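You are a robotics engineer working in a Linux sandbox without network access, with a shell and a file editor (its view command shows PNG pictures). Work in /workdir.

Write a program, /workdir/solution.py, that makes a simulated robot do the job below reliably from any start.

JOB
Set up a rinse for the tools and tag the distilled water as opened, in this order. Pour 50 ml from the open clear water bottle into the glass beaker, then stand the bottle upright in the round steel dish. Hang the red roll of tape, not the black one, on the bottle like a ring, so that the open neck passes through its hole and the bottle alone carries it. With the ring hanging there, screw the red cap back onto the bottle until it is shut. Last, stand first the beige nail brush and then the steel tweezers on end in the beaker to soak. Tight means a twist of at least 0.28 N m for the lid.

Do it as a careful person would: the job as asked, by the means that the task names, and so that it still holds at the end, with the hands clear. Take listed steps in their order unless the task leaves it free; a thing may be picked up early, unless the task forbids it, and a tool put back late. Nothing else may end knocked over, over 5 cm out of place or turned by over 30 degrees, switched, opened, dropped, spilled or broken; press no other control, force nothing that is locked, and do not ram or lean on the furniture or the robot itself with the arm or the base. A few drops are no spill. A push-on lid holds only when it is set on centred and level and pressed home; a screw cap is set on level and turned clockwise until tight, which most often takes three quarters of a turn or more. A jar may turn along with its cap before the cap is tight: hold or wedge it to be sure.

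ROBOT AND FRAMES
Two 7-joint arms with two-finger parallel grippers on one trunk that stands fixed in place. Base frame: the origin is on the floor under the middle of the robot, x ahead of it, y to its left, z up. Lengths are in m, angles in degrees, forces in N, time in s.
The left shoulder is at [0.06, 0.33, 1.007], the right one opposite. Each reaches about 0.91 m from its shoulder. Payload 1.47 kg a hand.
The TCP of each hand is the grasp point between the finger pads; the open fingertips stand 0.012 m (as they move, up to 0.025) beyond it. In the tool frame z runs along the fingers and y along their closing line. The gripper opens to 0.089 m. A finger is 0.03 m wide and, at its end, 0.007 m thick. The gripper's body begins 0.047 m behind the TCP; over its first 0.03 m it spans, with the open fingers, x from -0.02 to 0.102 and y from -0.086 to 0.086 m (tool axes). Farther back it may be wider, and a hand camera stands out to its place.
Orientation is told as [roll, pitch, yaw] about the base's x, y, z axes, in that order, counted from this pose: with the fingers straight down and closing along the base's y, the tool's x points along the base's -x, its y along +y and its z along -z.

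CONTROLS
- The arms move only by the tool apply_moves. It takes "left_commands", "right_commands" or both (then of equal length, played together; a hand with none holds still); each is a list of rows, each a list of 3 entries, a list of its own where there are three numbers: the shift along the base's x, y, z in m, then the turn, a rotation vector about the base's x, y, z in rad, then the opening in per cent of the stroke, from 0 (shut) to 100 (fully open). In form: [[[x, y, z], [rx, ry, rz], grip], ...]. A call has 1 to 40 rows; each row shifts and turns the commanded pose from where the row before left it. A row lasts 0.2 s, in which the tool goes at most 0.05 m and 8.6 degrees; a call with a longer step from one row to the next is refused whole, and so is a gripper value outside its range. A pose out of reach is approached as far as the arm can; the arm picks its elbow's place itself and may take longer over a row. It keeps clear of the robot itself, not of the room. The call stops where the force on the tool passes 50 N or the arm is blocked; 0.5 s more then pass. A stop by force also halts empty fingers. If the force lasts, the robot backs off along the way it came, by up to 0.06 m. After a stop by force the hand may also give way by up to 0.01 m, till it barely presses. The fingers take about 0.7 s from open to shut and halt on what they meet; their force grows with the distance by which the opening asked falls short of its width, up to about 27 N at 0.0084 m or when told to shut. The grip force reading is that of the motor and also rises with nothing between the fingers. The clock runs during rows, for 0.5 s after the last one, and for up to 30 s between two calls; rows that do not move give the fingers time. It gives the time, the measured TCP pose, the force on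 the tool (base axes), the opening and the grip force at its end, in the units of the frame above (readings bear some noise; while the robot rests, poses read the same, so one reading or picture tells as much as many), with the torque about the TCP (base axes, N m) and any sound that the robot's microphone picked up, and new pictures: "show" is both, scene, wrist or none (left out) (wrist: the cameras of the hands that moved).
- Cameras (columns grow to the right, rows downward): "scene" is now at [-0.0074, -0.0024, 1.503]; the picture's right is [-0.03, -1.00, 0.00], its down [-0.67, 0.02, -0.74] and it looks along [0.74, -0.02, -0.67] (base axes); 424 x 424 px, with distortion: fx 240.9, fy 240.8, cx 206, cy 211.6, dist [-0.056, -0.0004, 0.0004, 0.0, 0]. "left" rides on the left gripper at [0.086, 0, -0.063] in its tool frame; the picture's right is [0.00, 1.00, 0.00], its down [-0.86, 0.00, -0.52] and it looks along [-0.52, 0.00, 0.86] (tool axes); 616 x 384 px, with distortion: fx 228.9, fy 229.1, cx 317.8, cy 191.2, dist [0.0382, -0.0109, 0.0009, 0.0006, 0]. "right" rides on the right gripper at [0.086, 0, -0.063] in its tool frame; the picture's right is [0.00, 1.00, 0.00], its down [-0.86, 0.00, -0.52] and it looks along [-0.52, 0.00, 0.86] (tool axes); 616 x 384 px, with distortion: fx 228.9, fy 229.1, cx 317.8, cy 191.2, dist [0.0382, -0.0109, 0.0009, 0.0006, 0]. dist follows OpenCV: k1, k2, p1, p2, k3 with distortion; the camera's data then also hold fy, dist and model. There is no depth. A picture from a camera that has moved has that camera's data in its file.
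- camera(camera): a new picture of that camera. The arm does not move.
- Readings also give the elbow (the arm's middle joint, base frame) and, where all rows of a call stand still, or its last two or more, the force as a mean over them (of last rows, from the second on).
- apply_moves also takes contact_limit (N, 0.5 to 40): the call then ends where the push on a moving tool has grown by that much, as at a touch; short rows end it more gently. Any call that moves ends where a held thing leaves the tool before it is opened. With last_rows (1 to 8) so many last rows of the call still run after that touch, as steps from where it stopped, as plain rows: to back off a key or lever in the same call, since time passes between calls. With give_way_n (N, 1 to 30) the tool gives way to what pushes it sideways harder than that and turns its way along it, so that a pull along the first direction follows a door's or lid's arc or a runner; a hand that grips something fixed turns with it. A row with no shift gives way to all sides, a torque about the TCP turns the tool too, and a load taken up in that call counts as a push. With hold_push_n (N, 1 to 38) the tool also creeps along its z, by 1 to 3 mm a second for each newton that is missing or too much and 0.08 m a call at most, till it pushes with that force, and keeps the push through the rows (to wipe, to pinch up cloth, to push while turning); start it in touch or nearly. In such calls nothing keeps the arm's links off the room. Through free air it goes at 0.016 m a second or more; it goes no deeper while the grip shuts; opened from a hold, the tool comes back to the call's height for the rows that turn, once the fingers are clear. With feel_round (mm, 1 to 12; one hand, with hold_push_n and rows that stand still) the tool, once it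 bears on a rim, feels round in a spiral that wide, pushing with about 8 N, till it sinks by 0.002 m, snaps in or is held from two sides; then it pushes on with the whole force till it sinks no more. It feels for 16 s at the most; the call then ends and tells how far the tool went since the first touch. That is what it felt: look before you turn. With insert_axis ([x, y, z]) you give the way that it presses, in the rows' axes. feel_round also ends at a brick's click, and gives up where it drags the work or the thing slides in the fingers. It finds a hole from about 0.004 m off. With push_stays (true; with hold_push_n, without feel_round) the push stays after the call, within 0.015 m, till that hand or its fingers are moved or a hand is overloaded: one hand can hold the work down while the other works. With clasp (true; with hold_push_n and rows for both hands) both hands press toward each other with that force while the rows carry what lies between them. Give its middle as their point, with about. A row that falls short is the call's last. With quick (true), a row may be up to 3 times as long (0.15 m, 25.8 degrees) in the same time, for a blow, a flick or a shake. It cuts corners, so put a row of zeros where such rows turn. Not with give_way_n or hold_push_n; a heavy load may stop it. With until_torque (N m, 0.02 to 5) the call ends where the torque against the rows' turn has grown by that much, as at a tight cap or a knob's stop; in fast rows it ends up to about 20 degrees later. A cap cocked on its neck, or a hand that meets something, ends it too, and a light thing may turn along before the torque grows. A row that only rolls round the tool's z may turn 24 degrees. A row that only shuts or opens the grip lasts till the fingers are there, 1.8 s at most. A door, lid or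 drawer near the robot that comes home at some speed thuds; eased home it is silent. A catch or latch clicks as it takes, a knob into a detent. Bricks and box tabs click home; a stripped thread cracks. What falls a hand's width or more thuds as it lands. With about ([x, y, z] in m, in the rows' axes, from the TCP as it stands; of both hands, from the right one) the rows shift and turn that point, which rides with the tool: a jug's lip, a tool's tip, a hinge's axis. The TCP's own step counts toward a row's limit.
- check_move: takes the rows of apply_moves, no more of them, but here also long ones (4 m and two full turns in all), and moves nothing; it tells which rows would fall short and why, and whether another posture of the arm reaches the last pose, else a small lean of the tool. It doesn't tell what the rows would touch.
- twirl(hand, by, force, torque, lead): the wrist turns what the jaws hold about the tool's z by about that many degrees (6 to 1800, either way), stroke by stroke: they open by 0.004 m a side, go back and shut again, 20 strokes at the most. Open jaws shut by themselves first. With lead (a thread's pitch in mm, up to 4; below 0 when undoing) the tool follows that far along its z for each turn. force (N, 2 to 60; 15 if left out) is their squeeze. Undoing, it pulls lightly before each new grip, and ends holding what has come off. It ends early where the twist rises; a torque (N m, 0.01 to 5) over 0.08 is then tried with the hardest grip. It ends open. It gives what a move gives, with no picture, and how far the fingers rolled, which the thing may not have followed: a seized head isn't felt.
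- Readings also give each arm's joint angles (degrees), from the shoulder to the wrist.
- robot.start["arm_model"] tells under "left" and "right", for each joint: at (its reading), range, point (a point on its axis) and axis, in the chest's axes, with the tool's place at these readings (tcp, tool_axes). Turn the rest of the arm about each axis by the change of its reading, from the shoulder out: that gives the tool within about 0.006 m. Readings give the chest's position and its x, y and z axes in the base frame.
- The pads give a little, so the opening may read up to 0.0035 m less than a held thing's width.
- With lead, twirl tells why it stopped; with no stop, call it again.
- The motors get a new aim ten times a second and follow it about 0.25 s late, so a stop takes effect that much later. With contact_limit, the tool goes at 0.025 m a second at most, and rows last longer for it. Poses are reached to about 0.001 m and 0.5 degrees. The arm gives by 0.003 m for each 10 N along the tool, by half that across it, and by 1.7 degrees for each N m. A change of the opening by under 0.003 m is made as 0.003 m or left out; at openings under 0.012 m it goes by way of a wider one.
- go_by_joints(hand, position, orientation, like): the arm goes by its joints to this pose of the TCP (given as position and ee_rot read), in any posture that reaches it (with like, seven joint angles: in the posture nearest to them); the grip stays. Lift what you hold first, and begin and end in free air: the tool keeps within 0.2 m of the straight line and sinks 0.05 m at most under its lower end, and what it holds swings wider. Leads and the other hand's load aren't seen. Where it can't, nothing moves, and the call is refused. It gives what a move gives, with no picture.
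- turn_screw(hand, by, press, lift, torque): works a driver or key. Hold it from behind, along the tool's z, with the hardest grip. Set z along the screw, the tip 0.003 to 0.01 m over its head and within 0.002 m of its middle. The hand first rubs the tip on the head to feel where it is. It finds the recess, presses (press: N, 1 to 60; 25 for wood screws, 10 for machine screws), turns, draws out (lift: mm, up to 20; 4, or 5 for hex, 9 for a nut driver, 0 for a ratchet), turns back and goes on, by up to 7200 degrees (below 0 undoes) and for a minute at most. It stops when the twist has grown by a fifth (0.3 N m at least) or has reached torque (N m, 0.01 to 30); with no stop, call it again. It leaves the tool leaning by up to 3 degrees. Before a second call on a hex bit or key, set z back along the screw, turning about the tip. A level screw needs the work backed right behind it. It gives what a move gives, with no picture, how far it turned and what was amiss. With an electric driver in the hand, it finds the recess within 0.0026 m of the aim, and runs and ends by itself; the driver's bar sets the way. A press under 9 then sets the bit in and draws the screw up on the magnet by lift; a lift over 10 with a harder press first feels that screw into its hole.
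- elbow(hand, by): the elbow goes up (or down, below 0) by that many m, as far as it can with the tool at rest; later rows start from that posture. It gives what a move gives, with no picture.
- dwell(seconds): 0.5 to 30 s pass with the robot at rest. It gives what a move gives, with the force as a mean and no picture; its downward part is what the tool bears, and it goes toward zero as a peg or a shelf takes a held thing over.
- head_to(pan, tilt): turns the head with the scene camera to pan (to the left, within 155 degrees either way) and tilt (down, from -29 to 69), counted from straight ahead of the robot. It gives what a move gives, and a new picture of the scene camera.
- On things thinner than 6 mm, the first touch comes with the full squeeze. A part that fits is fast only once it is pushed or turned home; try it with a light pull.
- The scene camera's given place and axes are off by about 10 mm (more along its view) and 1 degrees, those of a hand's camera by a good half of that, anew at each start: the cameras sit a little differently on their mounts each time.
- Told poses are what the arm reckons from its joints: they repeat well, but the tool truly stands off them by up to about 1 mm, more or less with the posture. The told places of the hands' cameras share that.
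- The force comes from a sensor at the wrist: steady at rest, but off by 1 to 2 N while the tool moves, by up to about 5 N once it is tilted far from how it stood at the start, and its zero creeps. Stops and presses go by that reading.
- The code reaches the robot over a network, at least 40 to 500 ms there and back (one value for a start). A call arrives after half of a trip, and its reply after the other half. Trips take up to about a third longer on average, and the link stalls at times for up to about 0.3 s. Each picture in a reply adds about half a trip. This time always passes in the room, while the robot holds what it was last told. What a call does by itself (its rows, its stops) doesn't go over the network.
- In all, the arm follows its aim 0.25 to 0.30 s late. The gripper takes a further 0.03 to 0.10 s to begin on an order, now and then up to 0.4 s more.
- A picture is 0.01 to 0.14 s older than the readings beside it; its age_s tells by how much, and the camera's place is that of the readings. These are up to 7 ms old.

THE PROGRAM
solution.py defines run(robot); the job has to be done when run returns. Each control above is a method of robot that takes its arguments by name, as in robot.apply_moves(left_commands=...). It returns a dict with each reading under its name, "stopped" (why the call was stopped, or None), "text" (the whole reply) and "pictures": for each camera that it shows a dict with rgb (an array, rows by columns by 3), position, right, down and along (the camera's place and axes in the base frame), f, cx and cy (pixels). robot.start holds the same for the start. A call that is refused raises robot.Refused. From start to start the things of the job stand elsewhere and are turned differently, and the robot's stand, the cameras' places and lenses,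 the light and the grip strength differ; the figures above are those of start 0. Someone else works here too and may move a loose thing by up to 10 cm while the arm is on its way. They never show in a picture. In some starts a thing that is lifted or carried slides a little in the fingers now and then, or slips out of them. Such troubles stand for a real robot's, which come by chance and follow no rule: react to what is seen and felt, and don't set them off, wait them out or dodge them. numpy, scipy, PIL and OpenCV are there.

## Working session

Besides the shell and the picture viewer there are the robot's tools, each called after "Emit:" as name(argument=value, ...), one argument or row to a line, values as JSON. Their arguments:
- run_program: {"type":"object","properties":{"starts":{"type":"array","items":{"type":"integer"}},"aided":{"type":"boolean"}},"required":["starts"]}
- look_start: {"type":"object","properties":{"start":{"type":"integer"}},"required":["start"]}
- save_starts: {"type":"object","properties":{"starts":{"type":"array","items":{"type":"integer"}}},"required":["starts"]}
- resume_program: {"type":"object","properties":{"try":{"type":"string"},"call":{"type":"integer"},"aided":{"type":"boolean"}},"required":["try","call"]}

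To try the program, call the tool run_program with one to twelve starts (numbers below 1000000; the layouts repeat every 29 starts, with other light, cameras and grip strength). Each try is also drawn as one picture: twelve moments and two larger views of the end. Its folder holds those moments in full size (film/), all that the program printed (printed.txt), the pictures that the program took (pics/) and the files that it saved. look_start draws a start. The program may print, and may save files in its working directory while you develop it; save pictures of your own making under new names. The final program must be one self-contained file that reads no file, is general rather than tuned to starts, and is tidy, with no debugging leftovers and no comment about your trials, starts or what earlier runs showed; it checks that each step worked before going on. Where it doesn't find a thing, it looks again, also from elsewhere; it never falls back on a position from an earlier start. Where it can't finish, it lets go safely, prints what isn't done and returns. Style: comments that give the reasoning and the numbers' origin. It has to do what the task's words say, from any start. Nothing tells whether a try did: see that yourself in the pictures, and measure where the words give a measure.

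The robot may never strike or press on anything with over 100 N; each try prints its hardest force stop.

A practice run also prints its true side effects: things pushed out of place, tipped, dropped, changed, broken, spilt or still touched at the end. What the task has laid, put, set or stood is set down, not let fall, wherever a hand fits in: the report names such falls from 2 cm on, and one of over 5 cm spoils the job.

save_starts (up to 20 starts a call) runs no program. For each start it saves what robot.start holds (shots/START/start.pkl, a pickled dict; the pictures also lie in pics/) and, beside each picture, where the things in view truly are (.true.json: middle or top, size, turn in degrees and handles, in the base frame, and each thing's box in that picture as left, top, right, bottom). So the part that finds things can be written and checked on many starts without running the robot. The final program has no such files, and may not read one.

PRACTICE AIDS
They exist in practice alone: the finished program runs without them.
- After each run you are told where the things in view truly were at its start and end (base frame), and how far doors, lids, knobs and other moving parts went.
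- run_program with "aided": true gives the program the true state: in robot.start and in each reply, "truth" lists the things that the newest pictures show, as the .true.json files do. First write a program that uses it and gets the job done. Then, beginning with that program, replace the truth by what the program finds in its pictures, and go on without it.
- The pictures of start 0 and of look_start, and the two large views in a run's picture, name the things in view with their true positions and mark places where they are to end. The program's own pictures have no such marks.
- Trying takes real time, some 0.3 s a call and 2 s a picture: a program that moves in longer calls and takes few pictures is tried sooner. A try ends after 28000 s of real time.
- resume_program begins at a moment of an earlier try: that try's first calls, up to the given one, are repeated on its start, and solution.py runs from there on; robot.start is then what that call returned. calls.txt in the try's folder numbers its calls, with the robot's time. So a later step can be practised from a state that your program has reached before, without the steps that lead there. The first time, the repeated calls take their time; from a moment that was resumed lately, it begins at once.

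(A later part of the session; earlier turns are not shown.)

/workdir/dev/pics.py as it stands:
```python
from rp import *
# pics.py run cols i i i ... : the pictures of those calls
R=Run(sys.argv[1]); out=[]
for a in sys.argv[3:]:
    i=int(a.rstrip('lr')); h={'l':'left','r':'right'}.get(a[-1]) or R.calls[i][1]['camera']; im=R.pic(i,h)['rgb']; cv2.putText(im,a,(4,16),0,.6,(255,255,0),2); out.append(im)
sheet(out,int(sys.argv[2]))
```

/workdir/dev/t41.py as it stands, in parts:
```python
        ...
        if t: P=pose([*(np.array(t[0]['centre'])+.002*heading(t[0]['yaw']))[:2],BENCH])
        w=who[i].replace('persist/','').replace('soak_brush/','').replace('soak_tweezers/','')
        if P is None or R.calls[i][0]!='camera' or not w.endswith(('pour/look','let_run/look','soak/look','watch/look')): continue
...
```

```bash
cd /workdir; awk '/soak_brush/{p=1} p' runs/033_start367/log.txt | grep -v "weight\|can_reach" | sed 's/persist\///; s/ q\[.*\]//' | cut -c1-190 | head -60; echo; awk '/soak_brush/{p=1} p' runs/033_start364/log.txt | grep -v "weight\|can_reach" | sed 's/persist\///; s/ q\[.*\]//' | cut -c1-190 | head -120
```

```text
182 335.0 soak_brush/soak/take/reach_for/close_in/park/go/move l (559.7,440.9,1099.9) x^90.6 w60.4 F[0.4,-0.3,0.1]
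183 337.5 soak_brush/soak/take/reach_for/close_in/go/swing/move r (551.9,159.6,1120.3) x^0.1 w88.3 F[-0.8,1.1,0.5]
184 340.5 soak_brush/soak/take/reach_for/close_in/go/swing r (403.9,206.3,1132.3) x^68.8 w88.3 F[-0.8,0.7,0.3]
185 343.6 soak_brush/soak/take/reach_for/close_in/go/swing r (521.4,-147.0,1119.8) x^60.0 w88.3 F[-0.5,0.9,0.1]
187 346.4 soak_brush/soak/take/reach_for/close_in/go/move r (687.8,-25.1,919.1) x^59.9 w59.5 F[-0.7,1.1,0.1]
188 0.0 soak_brush/soak/take/reach_for/close_in/look right
      fit nail brush 1.00 at (726.9,-107.3,767.0) lean 0.0 d(-0.9,1.1,0.0)
      fit bottle 0.00 at (599.5,281.9,885.5) lean 0.0 d(0.0,0.0,0.0)
      cand bottle [0.0, 0.0, 0.0]
      fit beaker 0.95 at (628.2,-128.6,845.0) lean 0.0 d(0.1,1.8,-0.0)
      fit dish 0.00 at (595.9,279.8,770.0) lean 0.0 d(0.0,0.0,0.0)
      cand dish [0.0, 0.0, 0.0]
189 348.3 soak_brush/soak/take/reach_for/close_in/move r (698.2,-48.2,825.9) x^60.2 w59.5 F[-0.6,0.9,0.2]
190 0.0 soak_brush/soak/take/reach_for/close_in/look right
      fit nail brush 1.00 at (727.1,-107.3,767.0) lean 0.0 d(0.2,-0.0,0.0)
      fit bottle 0.00 at (599.5,281.9,885.5) lean 0.0 d(0.0,0.0,0.0)
      cand bottle [0.0, 0.0, 0.0]
      fit beaker 0.91 at (627.8,-128.7,845.0) lean 0.0 d(-0.3,1.6,-0.0)
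      fit dish 0.00 at (595.9,279.8,770.0) lean 0.0 d(0.0,0.0,0.0)
      cand dish [0.0, 0.0, 0.0]
191 351.5 soak_brush/soak/take/reach_for/close_in/touch r (707.1,-64.9,780.4) x^60.0 w59.5 F[-0.6,1.0,0.1]
192 353.2 soak_brush/soak/take/lift/seize/move r (707.1,-64.8,781.3) x^59.9 w36.0 F[-0.5,0.8,0.3]
193 354.6 soak_brush/soak/take/lift/back_out/move r (707.3,-65.2,836.4) x^60.0 w36.0 F[-0.6,0.8,-0.6]
194 0.0 soak_brush/soak/take/lift/look right
      fit nail brush 0.94 at (727.3,-107.7,822.0) lean 0.1 d(0.0,-0.0,0.0)
      fit nail brush 0.94 at (727.7,-107.9,822.3) lean 0.1 d(0.4,-0.2,0.3)
      fit nail brush 0.95 at (727.6,-107.8,822.3) lean 0.3 d(0.4,-0.2,0.2)
      fit nail brush 0.94 at (727.7,-107.9,822.3) lean 0.2 d(5.6,-11.0,19.1)
      fit nail brush 0.94 at (727.7,-107.8,822.3) lean 0.0 d(3.6,-6.8,14.8)
      fit nail brush 0.95 at (727.6,-107.8,822.3) lean 0.2 d(1.8,-3.2,9.7)
      fit nail brush 0.95 at (727.6,-107.8,822.2) lean 0.4 d(0.4,-0.2,4.2)
      fit nail brush 0.94 at (727.6,-107.7,822.2) lean 0.6 d(-0.7,2.0,-1.7)
      fit nail brush 0.94 at (727.6,-107.7,822.2) lean 0.8 d(-1.4,3.5,-7.9)
      fit nail brush 0.94 at (727.6,-107.7,822.2) lean 1.0 d(-1.7,4.2,-14.3)
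      fit nail brush 0.94 at (727.7,-107.8,822.3) lean 0.1 d(5.6,-11.1,27.1)
      fit nail brush 0.95 at (727.6,-107.8,822.3) lean 0.2 d(3.6,-6.9,22.7)
      fit nail brush 0.95 at (727.6,-107.8,822.2) lean 0.4 d(1.8,-3.2,17.7)
      fit nail brush 0.94 at (727.6,-107.8,822.2) lean 0.6 d(0.4,-0.3,12.2)
      fit nail brush 0.94 at (727.6,-107.7,822.2) lean 0.9 d(-0.7,2.0,6.3)
      fit nail brush 0.94 at (727.6,-107.7,822.2) lean 1.0 d(-1.4,3.5,0.1)
      fit nail brush 0.94 at (727.5,-107.6,822.2) lean 1.3 d(-1.7,4.2,-6.3)
196 359.6 soak_brush/soak/go/move r (640.0,-199.2,1009.7) x^150.0 w36.0 F[-1.1,0.7,-0.2]
197 0.0 soak_brush/soak/look right
      fit nail brush 1.00 at (637.0,-185.4,962.4) lean 90.1 d(0.0,0.0,-0.0)
      fit nail brush 1.00 at (637.0,-185.2,962.2) lean 90.1 d(0.0,0.2,-0.3)
      fit nail brush 1.00 at (637.0,-185.2,962.3) lean 89.5 d(0.0,0.3,-0.3)
      fit nail brush 1.00 at (637.0,-185.3,962.1) lean 90.5 d(2.6,-14.6,-8.2)
      fit nail brush 1.00 at (637.0,-185.3,962.2) lean 90.2 d(1.8,-10.2,-3.5)
      fit nail brush 1.00 at (637.0,-185.2,962.2) lean 89.9 d(1.0,-5.2,0.4)
      fit nail brush 1.00 at (637.0,-185.2,962.3) lean 89.6 d(0.0,0.2,3.7)
      fit nail brush 1.00 at (637.0,-185.2,962.3) lean 89.5 d(-1.0,6.1,6.1)
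      fit nail brush 1.00 at (637.0,-185.1,962.4) lean 89.0 d(-2.1,12.3,7.7)
      fit nail brush 1.00 at (637.0,-185.1,962.4) lean 88.8 d(-3.2,18.6,8.4)
      fit nail brush 1.00 at (637.1,-185.4,962.1) lean 91.0 d(2.6,-14.8,-0.1)
      fit nail brush 0.91 at (637.0,-185.4,962.2) lean 90.5 d(1.8,-10.4,4.6)
      fit nail brush 1.00 at (637.0,-185.2,962.2) lean 90.0 d(1.0,-5.3,8.5)
      fit nail brush 1.00 at (637.0,-185.2,962.3) lean 89.7 d(0.0,0.2,11.7)
      fit nail brush 0.59 at (637.0,-185.7,943.3) lean 89.8 d(-1.1,5.6,-4.7)
      fit nail brush 0.59 at (637.0,-185.8,942.1) lean 89.3 d(-2.1,11.6,-4.5)
      fit nail brush 1.00 at (637.0,-185.1,962.4) lean 88.7 d(-3.3,18.6,16.4)

182 392.6 soak_brush/soak/take/reach_for/close_in/park/go/move l (559.9,440.4,1099.5) x^89.7 w60.3 F[0.3,-0.3,0.1]
184 397.5 soak_brush/soak/take/reach_for/close_in/go/move r (539.8,-525.7,910.3) x^49.9 w60.0 F[-0.2,0.0,-0.5]
185 0.0 soak_brush/soak/take/reach_for/close_in/look right
      fit nail brush 1.00 at (619.5,-455.9,767.0) lean 0.0 d(-0.1,1.1,0.0)
      fit beaker 0.00 at (693.2,-254.5,845.0) lean 0.0 d(0.0,0.0,0.0)
      cand beaker [0.11, 0.05, 0.04]
186 400.0 soak_brush/soak/take/reach_for/close_in/move r (562.7,-502.5,821.1) x^49.9 w60.0 F[-0.2,-0.4,-0.5]
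187 0.0 soak_brush/soak/take/reach_for/close_in/look right
      fit nail brush 1.00 at (618.9,-457.1,767.0) lean 0.0 d(-0.6,-1.2,0.0)
      fit beaker 0.00 at (693.2,-254.5,845.0) lean 0.0 d(0.0,0.0,0.0)
      cand beaker [0.11, 0.01, 0.0]
188 403.7 soak_brush/soak/take/reach_for/close_in/touch r (583.1,-487.7,781.5) x^49.9 w60.0 F[-0.3,-0.4,-0.6]
189 405.7 soak_brush/soak/take/lift/seize/move r (583.1,-487.6,781.5) x^49.9 w36.0 F[-0.2,-0.4,-0.7]
190 407.4 soak_brush/soak/take/lift/back_out/move r (582.2,-487.4,836.2) x^50.0 w36.0 F[-0.1,-0.5,-1.5]
191 0.0 soak_brush/soak/take/lift/look right
      fit nail brush 1.00 at (618.0,-457.0,821.6) lean 0.1 d(0.0,-0.0,0.0)
      fit nail brush 1.00 at (618.4,-456.9,822.4) lean 0.1 d(0.4,0.1,0.8)
      fit nail brush 1.00 at (618.4,-456.9,822.4) lean 0.1 d(0.4,0.1,0.8)
      fit nail brush 0.79 at (618.0,-457.1,822.1) lean 4.1 d(8.8,7.1,18.5)
      fit nail brush 0.73 at (618.2,-457.0,822.1) lean 2.7 d(5.6,4.4,14.5)
      fit nail brush 1.00 at (618.4,-456.9,822.4) lean 0.1 d(3.1,2.3,10.1)
      fit nail brush 1.00 at (618.4,-456.9,822.3) lean 0.2 d(0.5,0.2,4.7)
      fit nail brush 1.00 at (618.4,-456.9,822.2) lean 0.5 d(-1.6,-1.5,-1.1)
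      fit nail brush 1.00 at (618.3,-456.9,822.2) lean 0.7 d(-3.0,-2.7,-7.1)
      fit nail brush 1.00 at (618.3,-456.9,822.1) lean 0.9 d(-3.8,-3.4,-13.4)
      fit nail brush 0.65 at (616.6,-458.4,821.0) lean 12.9 d(5.4,4.1,25.8)
      fit nail brush 0.65 at (616.5,-458.4,820.8) lean 14.2 d(1.3,0.8,21.6)
      fit nail brush 1.00 at (618.4,-456.9,822.4) lean 0.2 d(3.2,2.4,18.0)
      fit nail brush 1.00 at (618.4,-456.9,822.2) lean 0.5 d(0.5,0.2,12.6)
      fit nail brush 1.00 at (618.3,-456.9,822.2) lean 0.7 d(-1.5,-1.5,6.9)
      fit nail brush 1.00 at (618.3,-456.9,822.1) lean 1.0 d(-3.0,-2.7,0.8)
      fit nail brush 1.00 at (618.3,-456.9,822.0) lean 1.4 d(-3.7,-3.3,-5.5)
193 411.4 soak_brush/soak/go/move r (610.1,-461.8,851.4) x^63.9 w0.0 F[0.0,-0.3,-0.2] STOP stopped in row 7 (right hand): the held thing left the tool; the commanded pose is now the measured
>>> stand the nail brush in the beaker: the nail brush slipped out of the fingers
194 412.7 recover/release/move r (610.1,-461.9,851.3) x^63.9 w20.1 F[0.1,-0.3,-0.4]
196 415.8 soak_brush/where/watch/go/move r (633.9,-431.5,996.5) x^64.9 w88.8 F[-0.2,-0.2,-0.5]
197 0.0 soak_brush/where/watch/look right
      cand nail brush [0.78, 0.36, 0.34]
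      fit nail brush 0.57 at (628.5,-357.1,767.0) lean 0.0 d(-3.5,-1.1,-0.0)
      fit nail brush 0.20 at (597.5,-334.4,767.0) lean 0.0 d(1.5,3.6,-0.0)
      fit nail brush 0.21 at (667.3,-375.2,767.0) lean 0.0 d(-0.7,-1.2,-0.0)
      cand nail brush [0.55, 0.3, 0.23]
      fit nail brush 0.52 at (625.5,-351.3,767.0) lean 0.0 d(5.5,6.7,0.0)
      fit nail brush 0.06 at (663.2,-374.2,767.0) lean 0.0 d(5.2,-0.2,-0.0)
      fit nail brush 0.04 at (595.6,-329.8,767.0) lean 0.0 d(1.6,-3.8,-0.0)
      cand nail brush [0.73, 0.39, 0.31]
      fit nail brush 1.00 at (632.1,-345.4,767.0) lean 0.0 d(-3.9,0.6,0.0)
      fit nail brush 0.32 at (601.2,-343.0,767.0) lean 0.0 d(5.2,-5.0,-0.0)
      fit nail brush 0.45 at (663.8,-358.9,767.0) lean 0.0 d(-8.2,5.1,0.0)
      cand nail brush [0.73, 0.39, 0.31]
      fit nail brush 0.61 at (633.1,-341.7,767.0) lean 0.0 d(-2.9,4.3,0.0)
      fit nail brush 0.21 at (601.1,-343.7,767.0) lean 0.0 d(5.1,-5.7,-0.0)
      fit nail brush 0.20 at (677.0,-365.8,767.0) lean 0.0 d(5.0,-1.8,0.0)
199 428.0 soak_brush/soak/take/reach_for/close_in/go/move r (564.1,-315.3,927.1) x^108.3 w60.0 F[0.0,-0.4,-0.6]
200 0.0 soak_brush/soak/take/reach_for/close_in/look right
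      fit nail brush 0.97 at (632.6,-345.3,767.0) lean 0.0 d(0.5,0.1,0.0)
      fit beaker 0.81 at (696.2,-254.7,845.0) lean 0.0 d(3.0,-0.3,-0.0)
201 430.6 soak_brush/soak/take/reach_for/close_in/move r (579.5,-323.8,828.0) x^107.8 w60.0 F[-0.3,-0.2,-0.5]
202 0.0 soak_brush/soak/take/reach_for/close_in/look right
      fit nail brush 0.74 at (633.4,-347.6,767.0) lean 0.0 d(0.8,-2.3,0.0)
      fit beaker 0.54 at (700.1,-254.7,845.0) lean 0.0 d(6.9,-0.3,0.0)
      cand beaker [0.22, 0.17, 0.16]
203 434.4 soak_brush/soak/take/reach_for/close_in/touch r (592.5,-328.1,779.8) x^107.8 w60.0 F[-0.2,-0.2,-0.1]
204 436.4 soak_brush/soak/take/lift/seize/move r (592.5,-328.1,780.1) x^107.8 w33.9 F[-0.2,-0.2,0.0]
205 438.1 soak_brush/soak/take/lift/back_out/move r (592.5,-328.6,835.7) x^107.8 w33.9 F[-0.2,-0.3,-0.9]
206 0.0 soak_brush/soak/take/lift/look right
      fit nail brush 0.59 at (633.3,-348.1,822.6) lean 0.1 d(-0.0,0.0,-0.0)
      fit nail brush 0.69 at (629.4,-345.9,824.0) lean 0.1 d(-3.9,2.3,1.4)
      fit nail brush 0.76 at (627.7,-344.6,824.8) lean 1.1 d(-5.9,3.7,2.2)
      fit nail brush 0.46 at (635.4,-348.6,832.5) lean 28.5 d(5.8,-2.2,-2.5)
      fit nail brush 0.45 at (633.0,-347.5,830.5) lean 17.8 d(1.2,-0.1,0.5)
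      fit nail brush 0.78 at (627.9,-344.7,824.7) lean 0.9 d(-7.7,4.4,0.1)
      fit nail brush 0.76 at (627.8,-344.6,824.7) lean 1.0 d(-5.8,3.6,6.1)
      fit nail brush 0.67 at (629.8,-345.7,823.9) lean 0.1 d(-0.8,1.1,10.9)
      fit nail brush 0.65 at (639.7,-350.5,819.4) lean 4.6 d(13.7,-5.7,11.6)
      fit nail brush 0.42 at (631.4,-347.4,803.0) lean 30.0 d(0.6,-0.4,2.0)
      fit nail brush 0.41 at (639.3,-350.4,827.5) lean 22.2 d(8.1,-3.3,-0.3)
      fit nail brush 0.46 at (637.8,-349.8,827.4) lean 18.4 d(6.1,-2.4,5.5)
      fit nail brush 0.57 at (616.2,-339.9,821.9) lean 6.5 d(-17.3,8.3,5.5)
      fit nail brush 0.43 at (629.3,-346.1,815.9) lean 12.3 d(-0.7,0.5,5.7)
      fit nail brush 0.32 at (631.4,-347.3,801.6) lean 3.2 d(-0.1,0.0,-3.3)
      fit nail brush 0.28 at (629.0,-346.3,795.5) lean 9.3 d(-0.7,0.2,-4.1)
      fit nail brush 0.30 at (623.4,-343.9,792.8) lean 37.1 d(-9.0,3.9,0.9)
      fit nail brush 0.41 at (633.3,-348.1,822.6) lean 0.1 d(0.0,0.0,0.0)
      fit nail brush 0.86 at (630.8,-343.5,825.5) lean 0.1 d(-2.6,4.6,2.9)
      fit nail brush 0.89 at (627.7,-341.8,826.7) lean 1.9 d(-6.2,6.6,4.1)
      fit nail brush 0.58 at (630.0,-342.6,835.9) lean 21.4 d(-1.3,4.6,-0.1)
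      fit nail brush 0.57 at (631.8,-343.6,832.3) lean 14.8 d(-0.8,4.2,2.0)
      fit nail brush 0.89 at (628.0,-342.0,826.6) lean 1.7 d(-7.8,7.3,2.0)
      fit nail brush 0.89 at (627.9,-341.9,826.6) lean 1.8 d(-5.9,6.4,8.0)
      fit nail brush 0.88 at (627.7,-341.8,826.7) lean 1.9 d(-3.4,5.3,13.7)
      fit nail brush 0.59 at (632.9,-344.6,815.9) lean 13.8 d(2.1,2.4,8.5)
      fit nail brush 0.40 at (629.9,-343.5,803.7) lean 19.5 d(1.6,2.3,1.4)
      fit nail brush 0.57 at (632.2,-343.8,832.1) lean 15.2 d(-0.7,4.1,3.6)
      fit nail brush 0.91 at (628.1,-342.1,826.5) lean 1.7 d(-8.9,7.7,3.7)
      fit nail brush 0.70 at (627.5,-341.7,826.5) lean 1.4 d(-8.2,7.5,9.9)
      fit nail brush 0.65 at (617.6,-337.1,826.4) lean 1.3 d(-15.3,10.9,15.8)
      fit nail brush 0.41 at (634.0,-345.2,808.2) lean 7.5 d(1.4,2.6,3.4)
      fit nail brush 0.39 at (634.3,-345.7,801.8) lean 16.8 d(2.7,1.6,2.7)
      fit nail brush 0.36 at (635.1,-346.1,801.1) lean 17.0 d(7.4,-0.6,6.5)
208 447.4 soak_brush/soak/go/move r (751.3,-109.7,951.6) x^17.9 w33.9 F[-0.3,-0.2,-0.2]
209 0.0 soak_brush/soak/look right
      fit nail brush 0.13 at (754.2,-119.7,910.6) lean 89.9 d(0.0,0.0,0.0)
      fit nail brush 0.50 at (756.0,-116.8,932.1) lean 89.9 d(1.8,2.9,21.5)
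      fit nail brush 0.55 at (757.8,-118.7,926.2) lean 86.2 d(3.6,1.0,14.5)
      fit nail brush 0.38 at (749.7,-104.8,917.2) lean 55.6 d(2.3,3.1,4.2)
      fit nail brush 0.33 at (753.0,-110.4,917.4) lean 65.5 d(3.5,1.2,6.7)
      fit nail brush 0.45 at (755.0,-115.0,912.9) lean 80.5 d(3.4,0.3,5.4)
      fit nail brush 0.40 at (759.6,-122.5,902.5) lean 86.0 d(5.3,-2.8,-5.2)
      fit nail brush 0.30 at (758.8,-122.0,906.8) lean 89.0 d(2.1,2.0,-2.6)
      fit nail brush 0.37 at (754.8,-114.8,914.8) lean 80.7 d(-4.4,13.5,-0.2)
      fit nail brush 0.40 at (767.8,-134.2,914.7) lean 123.6 d(5.2,-0.1,7.9)
      fit nail brush 0.42 at (750.6,-106.1,914.2) lean 55.4 d(3.1,1.9,9.1)
      fit nail brush 0.33 at (754.5,-113.1,907.6) lean 68.8 d(5.2,-1.9,5.8)
      fit nail brush 0.35 at (756.5,-117.1,904.9) lean 77.2 d(4.8,-1.7,4.4)
      fit nail brush 0.40 at (758.4,-120.5,909.5) lean 88.1 d(4.1,-0.8,10.4)
      fit nail brush 0.53 at (758.2,-119.1,924.6) lean 85.5 d(1.4,5.0,22.2)
      fit nail brush 0.43 at (758.7,-121.1,906.1) lean 88.0 d(-0.4,6.9,1.1)
      fit nail brush 0.43 at (768.9,-135.9,908.9) lean 125.5 d(6.1,-1.5,10.6)
      fit nail brush 0.41 at (754.2,-119.7,910.6) lean 89.9 d(0.0,0.0,0.0)
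```

```bash
cd /workdir; awk '/^197 /{p=1} p' runs/033_start367/log.txt | grep -v "weight\|can_reach\|fit nail\|cand nail" | sed 's/persist\///; s/ q\[.*\]//' | cut -c1-250 | head -32; echo; awk '/^209 /{p=1} p' runs/033_start364/log.txt | grep -v "weight\|can_reach\|fit nail\|cand nail\|fit b.* 0\.[0-4]" | sed 's/persist\///; s/ q\[.*\]//' | cut -c1-170 | head -62; cd dev; python3 pics.py 033_start367 2 194 197 199
```

```text
197 0.0 soak_brush/soak/look right
      fit beaker 0.67 at (628.5,-129.9,845.0) lean 0.0 d(0.4,0.4,-0.0)
198 361.6 soak_brush/soak/move r (630.4,-139.7,957.2) x^149.8 w36.0 F[-1.1,0.5,-0.1]
199 0.0 soak_brush/soak/look right
200 368.1 soak_brush/soak/touch r (630.9,-140.4,856.8) x^149.8 w36.0 F[-0.7,0.7,-0.2] STOP stopped in row 28 (right hand): the force on the tool changed by as much as was asked; the commanded pose now lies on the row's line, as far
201 368.9 soak_brush/soak/open_in_beaker/move r (630.5,-140.4,861.8) x^149.8 w36.0 F[-1.2,0.6,-1.7]
202 374.5 soak_brush/soak/open_in_beaker/move r (630.4,-140.1,861.7) x^149.7 w37.2 F[-1.0,0.7,-1.6]
203 376.0 soak_brush/soak/open_in_beaker/move r (630.4,-139.9,861.8) x^149.7 w36.0 F[-1.0,0.7,0.4]
204 377.0 soak_brush/soak/open_in_beaker/move r (630.5,-140.7,869.8) x^149.7 w36.0 F[-0.9,0.7,-1.7]
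205 382.6 soak_brush/soak/open_in_beaker/move r (630.4,-139.7,869.7) x^149.6 w37.6 F[-0.9,0.7,-1.7]
206 383.6 soak_brush/soak/open_in_beaker/move r (630.4,-140.5,869.7) x^149.5 w36.0 F[-1.1,0.6,0.5]
207 384.4 soak_brush/soak/open_in_beaker/move r (630.2,-140.2,877.7) x^149.5 w36.0 F[-1.0,0.6,-1.7]
208 390.0 soak_brush/soak/open_in_beaker/move r (630.2,-140.1,877.7) x^149.5 w37.6 F[-1.0,0.5,-1.5]
209 391.0 soak_brush/soak/open_in_beaker/move r (630.2,-139.9,878.0) x^149.4 w36.0 F[-1.0,0.5,0.5]
210 396.6 soak_brush/soak/deliver/release/move r (630.2,-139.9,877.5) x^149.9 w37.6 F[-1.1,0.5,-1.4]
211 398.6 soak_brush/soak/deliver/back_out/move r (639.4,-192.0,968.6) x^149.3 w37.6 F[-1.1,0.5,-1.6]
213 402.4 soak_brush/verify/watch/go/move r (602.5,-114.4,951.9) x^64.6 w88.8 F[-0.9,0.7,0.0] heard: thud
214 0.0 soak_brush/verify/watch/look right
      fit beaker 0.08 at (620.9,-146.5,845.0) lean 0.0 d(-7.4,-16.3,0.0)
      cand beaker [0.2, 0.13, 0.12]
>>> stand the nail brush in the beaker: lost sight of the beaker
216 404.1 soak_brush/where/watch/go/move r (615.4,-122.8,996.2) x^65.4 w88.8 F[-0.7,0.7,0.0]
217 0.0 soak_brush/where/watch/look right
      cand beaker [0.31, 0.3, 0.25]
      fit beaker 0.37 at (827.9,38.5,845.0) lean 0.0 d(-0.1,0.5,-0.0)
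      fit beaker 0.45 at (497.5,-115.2,845.0) lean 0.0 d(-2.5,0.8,-0.0)
219 406.3 soak_brush/where/watch/go/move r (638.2,-221.6,996.3) x^64.9 w88.8 F[-0.8,0.8,0.0]
220 0.0 soak_brush/where/watch/look right
      cand beaker [0.23, 0.19, 0.18]
222 408.7 soak_brush/where/watch/go/move r (635.1,-25.0,996.0) x^65.2 w88.8 F[-0.8,0.6,0.1]
223 0.0 soak_brush/where/watch/look right
      cand beaker [0.31, 0.3, 0.27]

209 0.0 soak_brush/soak/look right
210 450.9 soak_brush/soak/move r (693.8,-248.6,936.1) x^17.9 w33.9 F[1.2,1.1,2.6]
211 0.0 soak_brush/soak/look right
212 453.1 soak_brush/soak/touch r (693.7,-248.8,936.1) x^17.9 w33.9 F[0.7,0.6,0.6] STOP stopped in row 2 (right hand): the force on the tool changed by as much as was ask
>>> stand the nail brush in the beaker: the nail brush did not come down to the floor of the beaker
213 454.2 recover/back_out/move r (694.2,-248.6,936.1) x^18.1 w33.9 F[0.5,0.0,0.1]
215 460.9 recover/put_down/go/move r (591.5,-161.9,828.7) x^111.0 w33.9 F[0.1,-0.7,-1.0]
216 462.0 recover/put_down/lower/move r (591.8,-160.4,828.4) x^111.2 w33.9 F[-0.2,-0.5,-1.0]
217 465.9 recover/put_down/lower/touch r (591.8,-160.5,778.8) x^111.5 w33.9 F[0.0,-0.4,-0.2] STOP stopped in row 15 (right hand): the force on the tool changed by as much
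218 467.4 recover/put_down/lower/release/move r (591.7,-160.5,778.8) x^111.5 w60.0 F[-0.3,-0.4,-0.6]
219 469.7 recover/put_down/lower/back_out/move r (568.1,-184.0,922.3) x^111.5 w60.0 F[-0.1,-0.6,-0.3]
221 476.1 soak_brush/soak/take/reach_for/close_in/go/move r (544.0,-202.6,910.4) x^49.5 w60.0 F[-0.3,0.5,-0.8]
222 0.0 soak_brush/soak/take/reach_for/close_in/look right
      cand beaker [0.68, 0.18, 0.17]
>>> stand the nail brush in the beaker: the beaker had been moved
223 478.7 recover/back_out/move r (544.0,-203.3,910.6) x^49.4 w60.0 F[0.0,-0.1,-0.5]
225 480.4 soak_brush/soak/take/reach_for/close_in/go/move r (552.1,-197.3,909.9) x^50.0 w60.0 F[-0.2,-0.5,-0.6]
226 0.0 soak_brush/soak/take/reach_for/close_in/look right
227 483.0 soak_brush/soak/take/reach_for/close_in/move r (575.8,-175.2,821.8) x^50.0 w60.0 F[0.0,-0.1,-0.6]
228 0.0 soak_brush/soak/take/reach_for/close_in/look right
      cand beaker [0.09, 0.05, 0.05]
229 486.7 soak_brush/soak/take/reach_for/close_in/touch r (593.5,-159.3,780.9) x^50.0 w60.0 F[-0.4,-0.3,-0.2]
230 488.1 soak_brush/soak/take/lift/seize/move r (593.3,-159.4,781.1) x^50.3 w33.9 F[-0.3,-0.3,-0.6]
231 489.8 soak_brush/soak/take/lift/back_out/move r (593.3,-159.2,835.2) x^50.3 w33.9 F[0.2,-0.3,-1.3]
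232 0.0 soak_brush/soak/take/lift/look right
234 496.4 soak_brush/soak/go/move r (658.5,-214.5,1010.5) x^140.0 w33.9 F[-0.5,-0.1,-0.5]
235 0.0 soak_brush/soak/look right
236 499.4 soak_brush/soak/move r (669.1,-276.0,959.3) x^140.4 w33.9 F[-0.5,-0.2,-0.9]
237 0.0 soak_brush/soak/look right
238 506.7 soak_brush/soak/touch r (669.5,-276.2,859.3) x^140.4 w33.9 F[-0.3,0.0,-0.2] STOP stopped in row 28 (right hand): the force on the tool changed by as much as was
239 507.8 soak_brush/soak/open_in_beaker/move r (669.4,-276.2,863.0) x^140.3 w33.9 F[-0.2,-0.1,-1.0]
240 509.1 soak_brush/soak/open_in_beaker/move r (669.6,-276.1,863.1) x^140.4 w39.3 F[0.0,0.0,-0.4]
241 510.2 soak_brush/soak/deliver/release/move r (669.5,-276.2,863.0) x^140.4 w39.3 F[0.0,0.0,-0.3]
242 512.5 soak_brush/soak/deliver/back_out/move r (661.6,-231.0,961.9) x^140.3 w38.7 F[-0.1,-0.4,-0.4]
244 518.5 soak_brush/verify/watch/go/move r (656.6,-259.4,951.0) x^64.9 w88.8 F[-0.5,-0.2,-0.5]
245 0.0 soak_brush/verify/watch/look right
247 521.9 soak_tweezers/soak/take/reach_for/close_in/go/move r (528.1,-309.9,895.8) x^90.2 w29.7 F[-0.2,0.7,-0.3]
248 0.0 soak_tweezers/soak/take/reach_for/close_in/look right
249 524.6 soak_tweezers/soak/take/reach_for/close_in/move r (528.4,-312.0,805.0) x^90.1 w29.7 F[-0.4,-0.5,-0.4]
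250 0.0 soak_tweezers/soak/take/reach_for/close_in/look right
      cand beaker [0.11, 0.08, 0.06]
251 527.6 soak_tweezers/soak/take/reach_for/close_in/touch r (527.7,-311.5,775.9) x^90.1 w29.7 F[-0.3,-0.7,-0.2]
252 529.1 soak_tweezers/soak/take/lift/seize/move r (527.7,-311.5,775.9) x^90.1 w4.5 F[-0.4,-0.6,-0.2]
253 530.8 soak_tweezers/soak/take/lift/back_out/move r (527.7,-311.7,831.0) x^90.1 w4.5 F[-0.5,-0.6,-0.7]
254 0.0 soak_tweezers/soak/take/lift/look right
256 539.2 soak_tweezers/soak/go/move r (719.7,-419.5,977.1) x^0.0 w4.5 F[0.0,0.2,-0.6]
257 0.0 soak_tweezers/soak/look right
258 542.1 soak_tweezers/soak/move r (661.4,-282.2,977.6) x^0.1 w4.5 F[-0.1,-0.6,-1.0]
259 0.0 soak_tweezers/soak/look right
260 549.7 soak_tweezers/soak/touch r (661.5,-281.8,866.7) x^0.2 w4.5 F[-0.1,-0.2,-0.1] STOP stopped in row 31 (right hand): the force on the tool changed by as much as wa
261 550.8 soak_tweezers/soak/open_in_beaker/move r (661.3,-282.2,867.6) x^0.3 w4.5 F[-0.1,-0.3,-0.7]
262 552.1 soak_tweezers/soak/open_in_beaker/move r (661.3,-282.1,867.8) x^0.3 w22.8 F[-0.1,-0.3,-0.5]
263 553.2 soak_tweezers/soak/deliver/release/move r (661.3,-282.2,867.7) x^0.3 w22.8 F[-0.2,-0.3,-0.6]
264 555.5 soak_tweezers/soak/deliver/back_out/move r (631.2,-334.4,928.1) x^0.3 w22.8 F[0.0,-0.2,-0.4]
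266 559.0 soak_tweezers/watch/go/move r (657.5,-311.4,951.3) x^65.0 w88.8 F[-0.5,-0.4,-0.6]
267 0.0 soak_tweezers/watch/look right
      cand tweezers [0.5, 0.49, 0.42]
      cand tweezers [0.37, 0.3, 0.26]
269 564.0 clear_hands/park/go/move r (560.1,-438.9,1100.6) x^65.2 w88.8 F[-0.3,-0.5,-0.3]
>>> done
```

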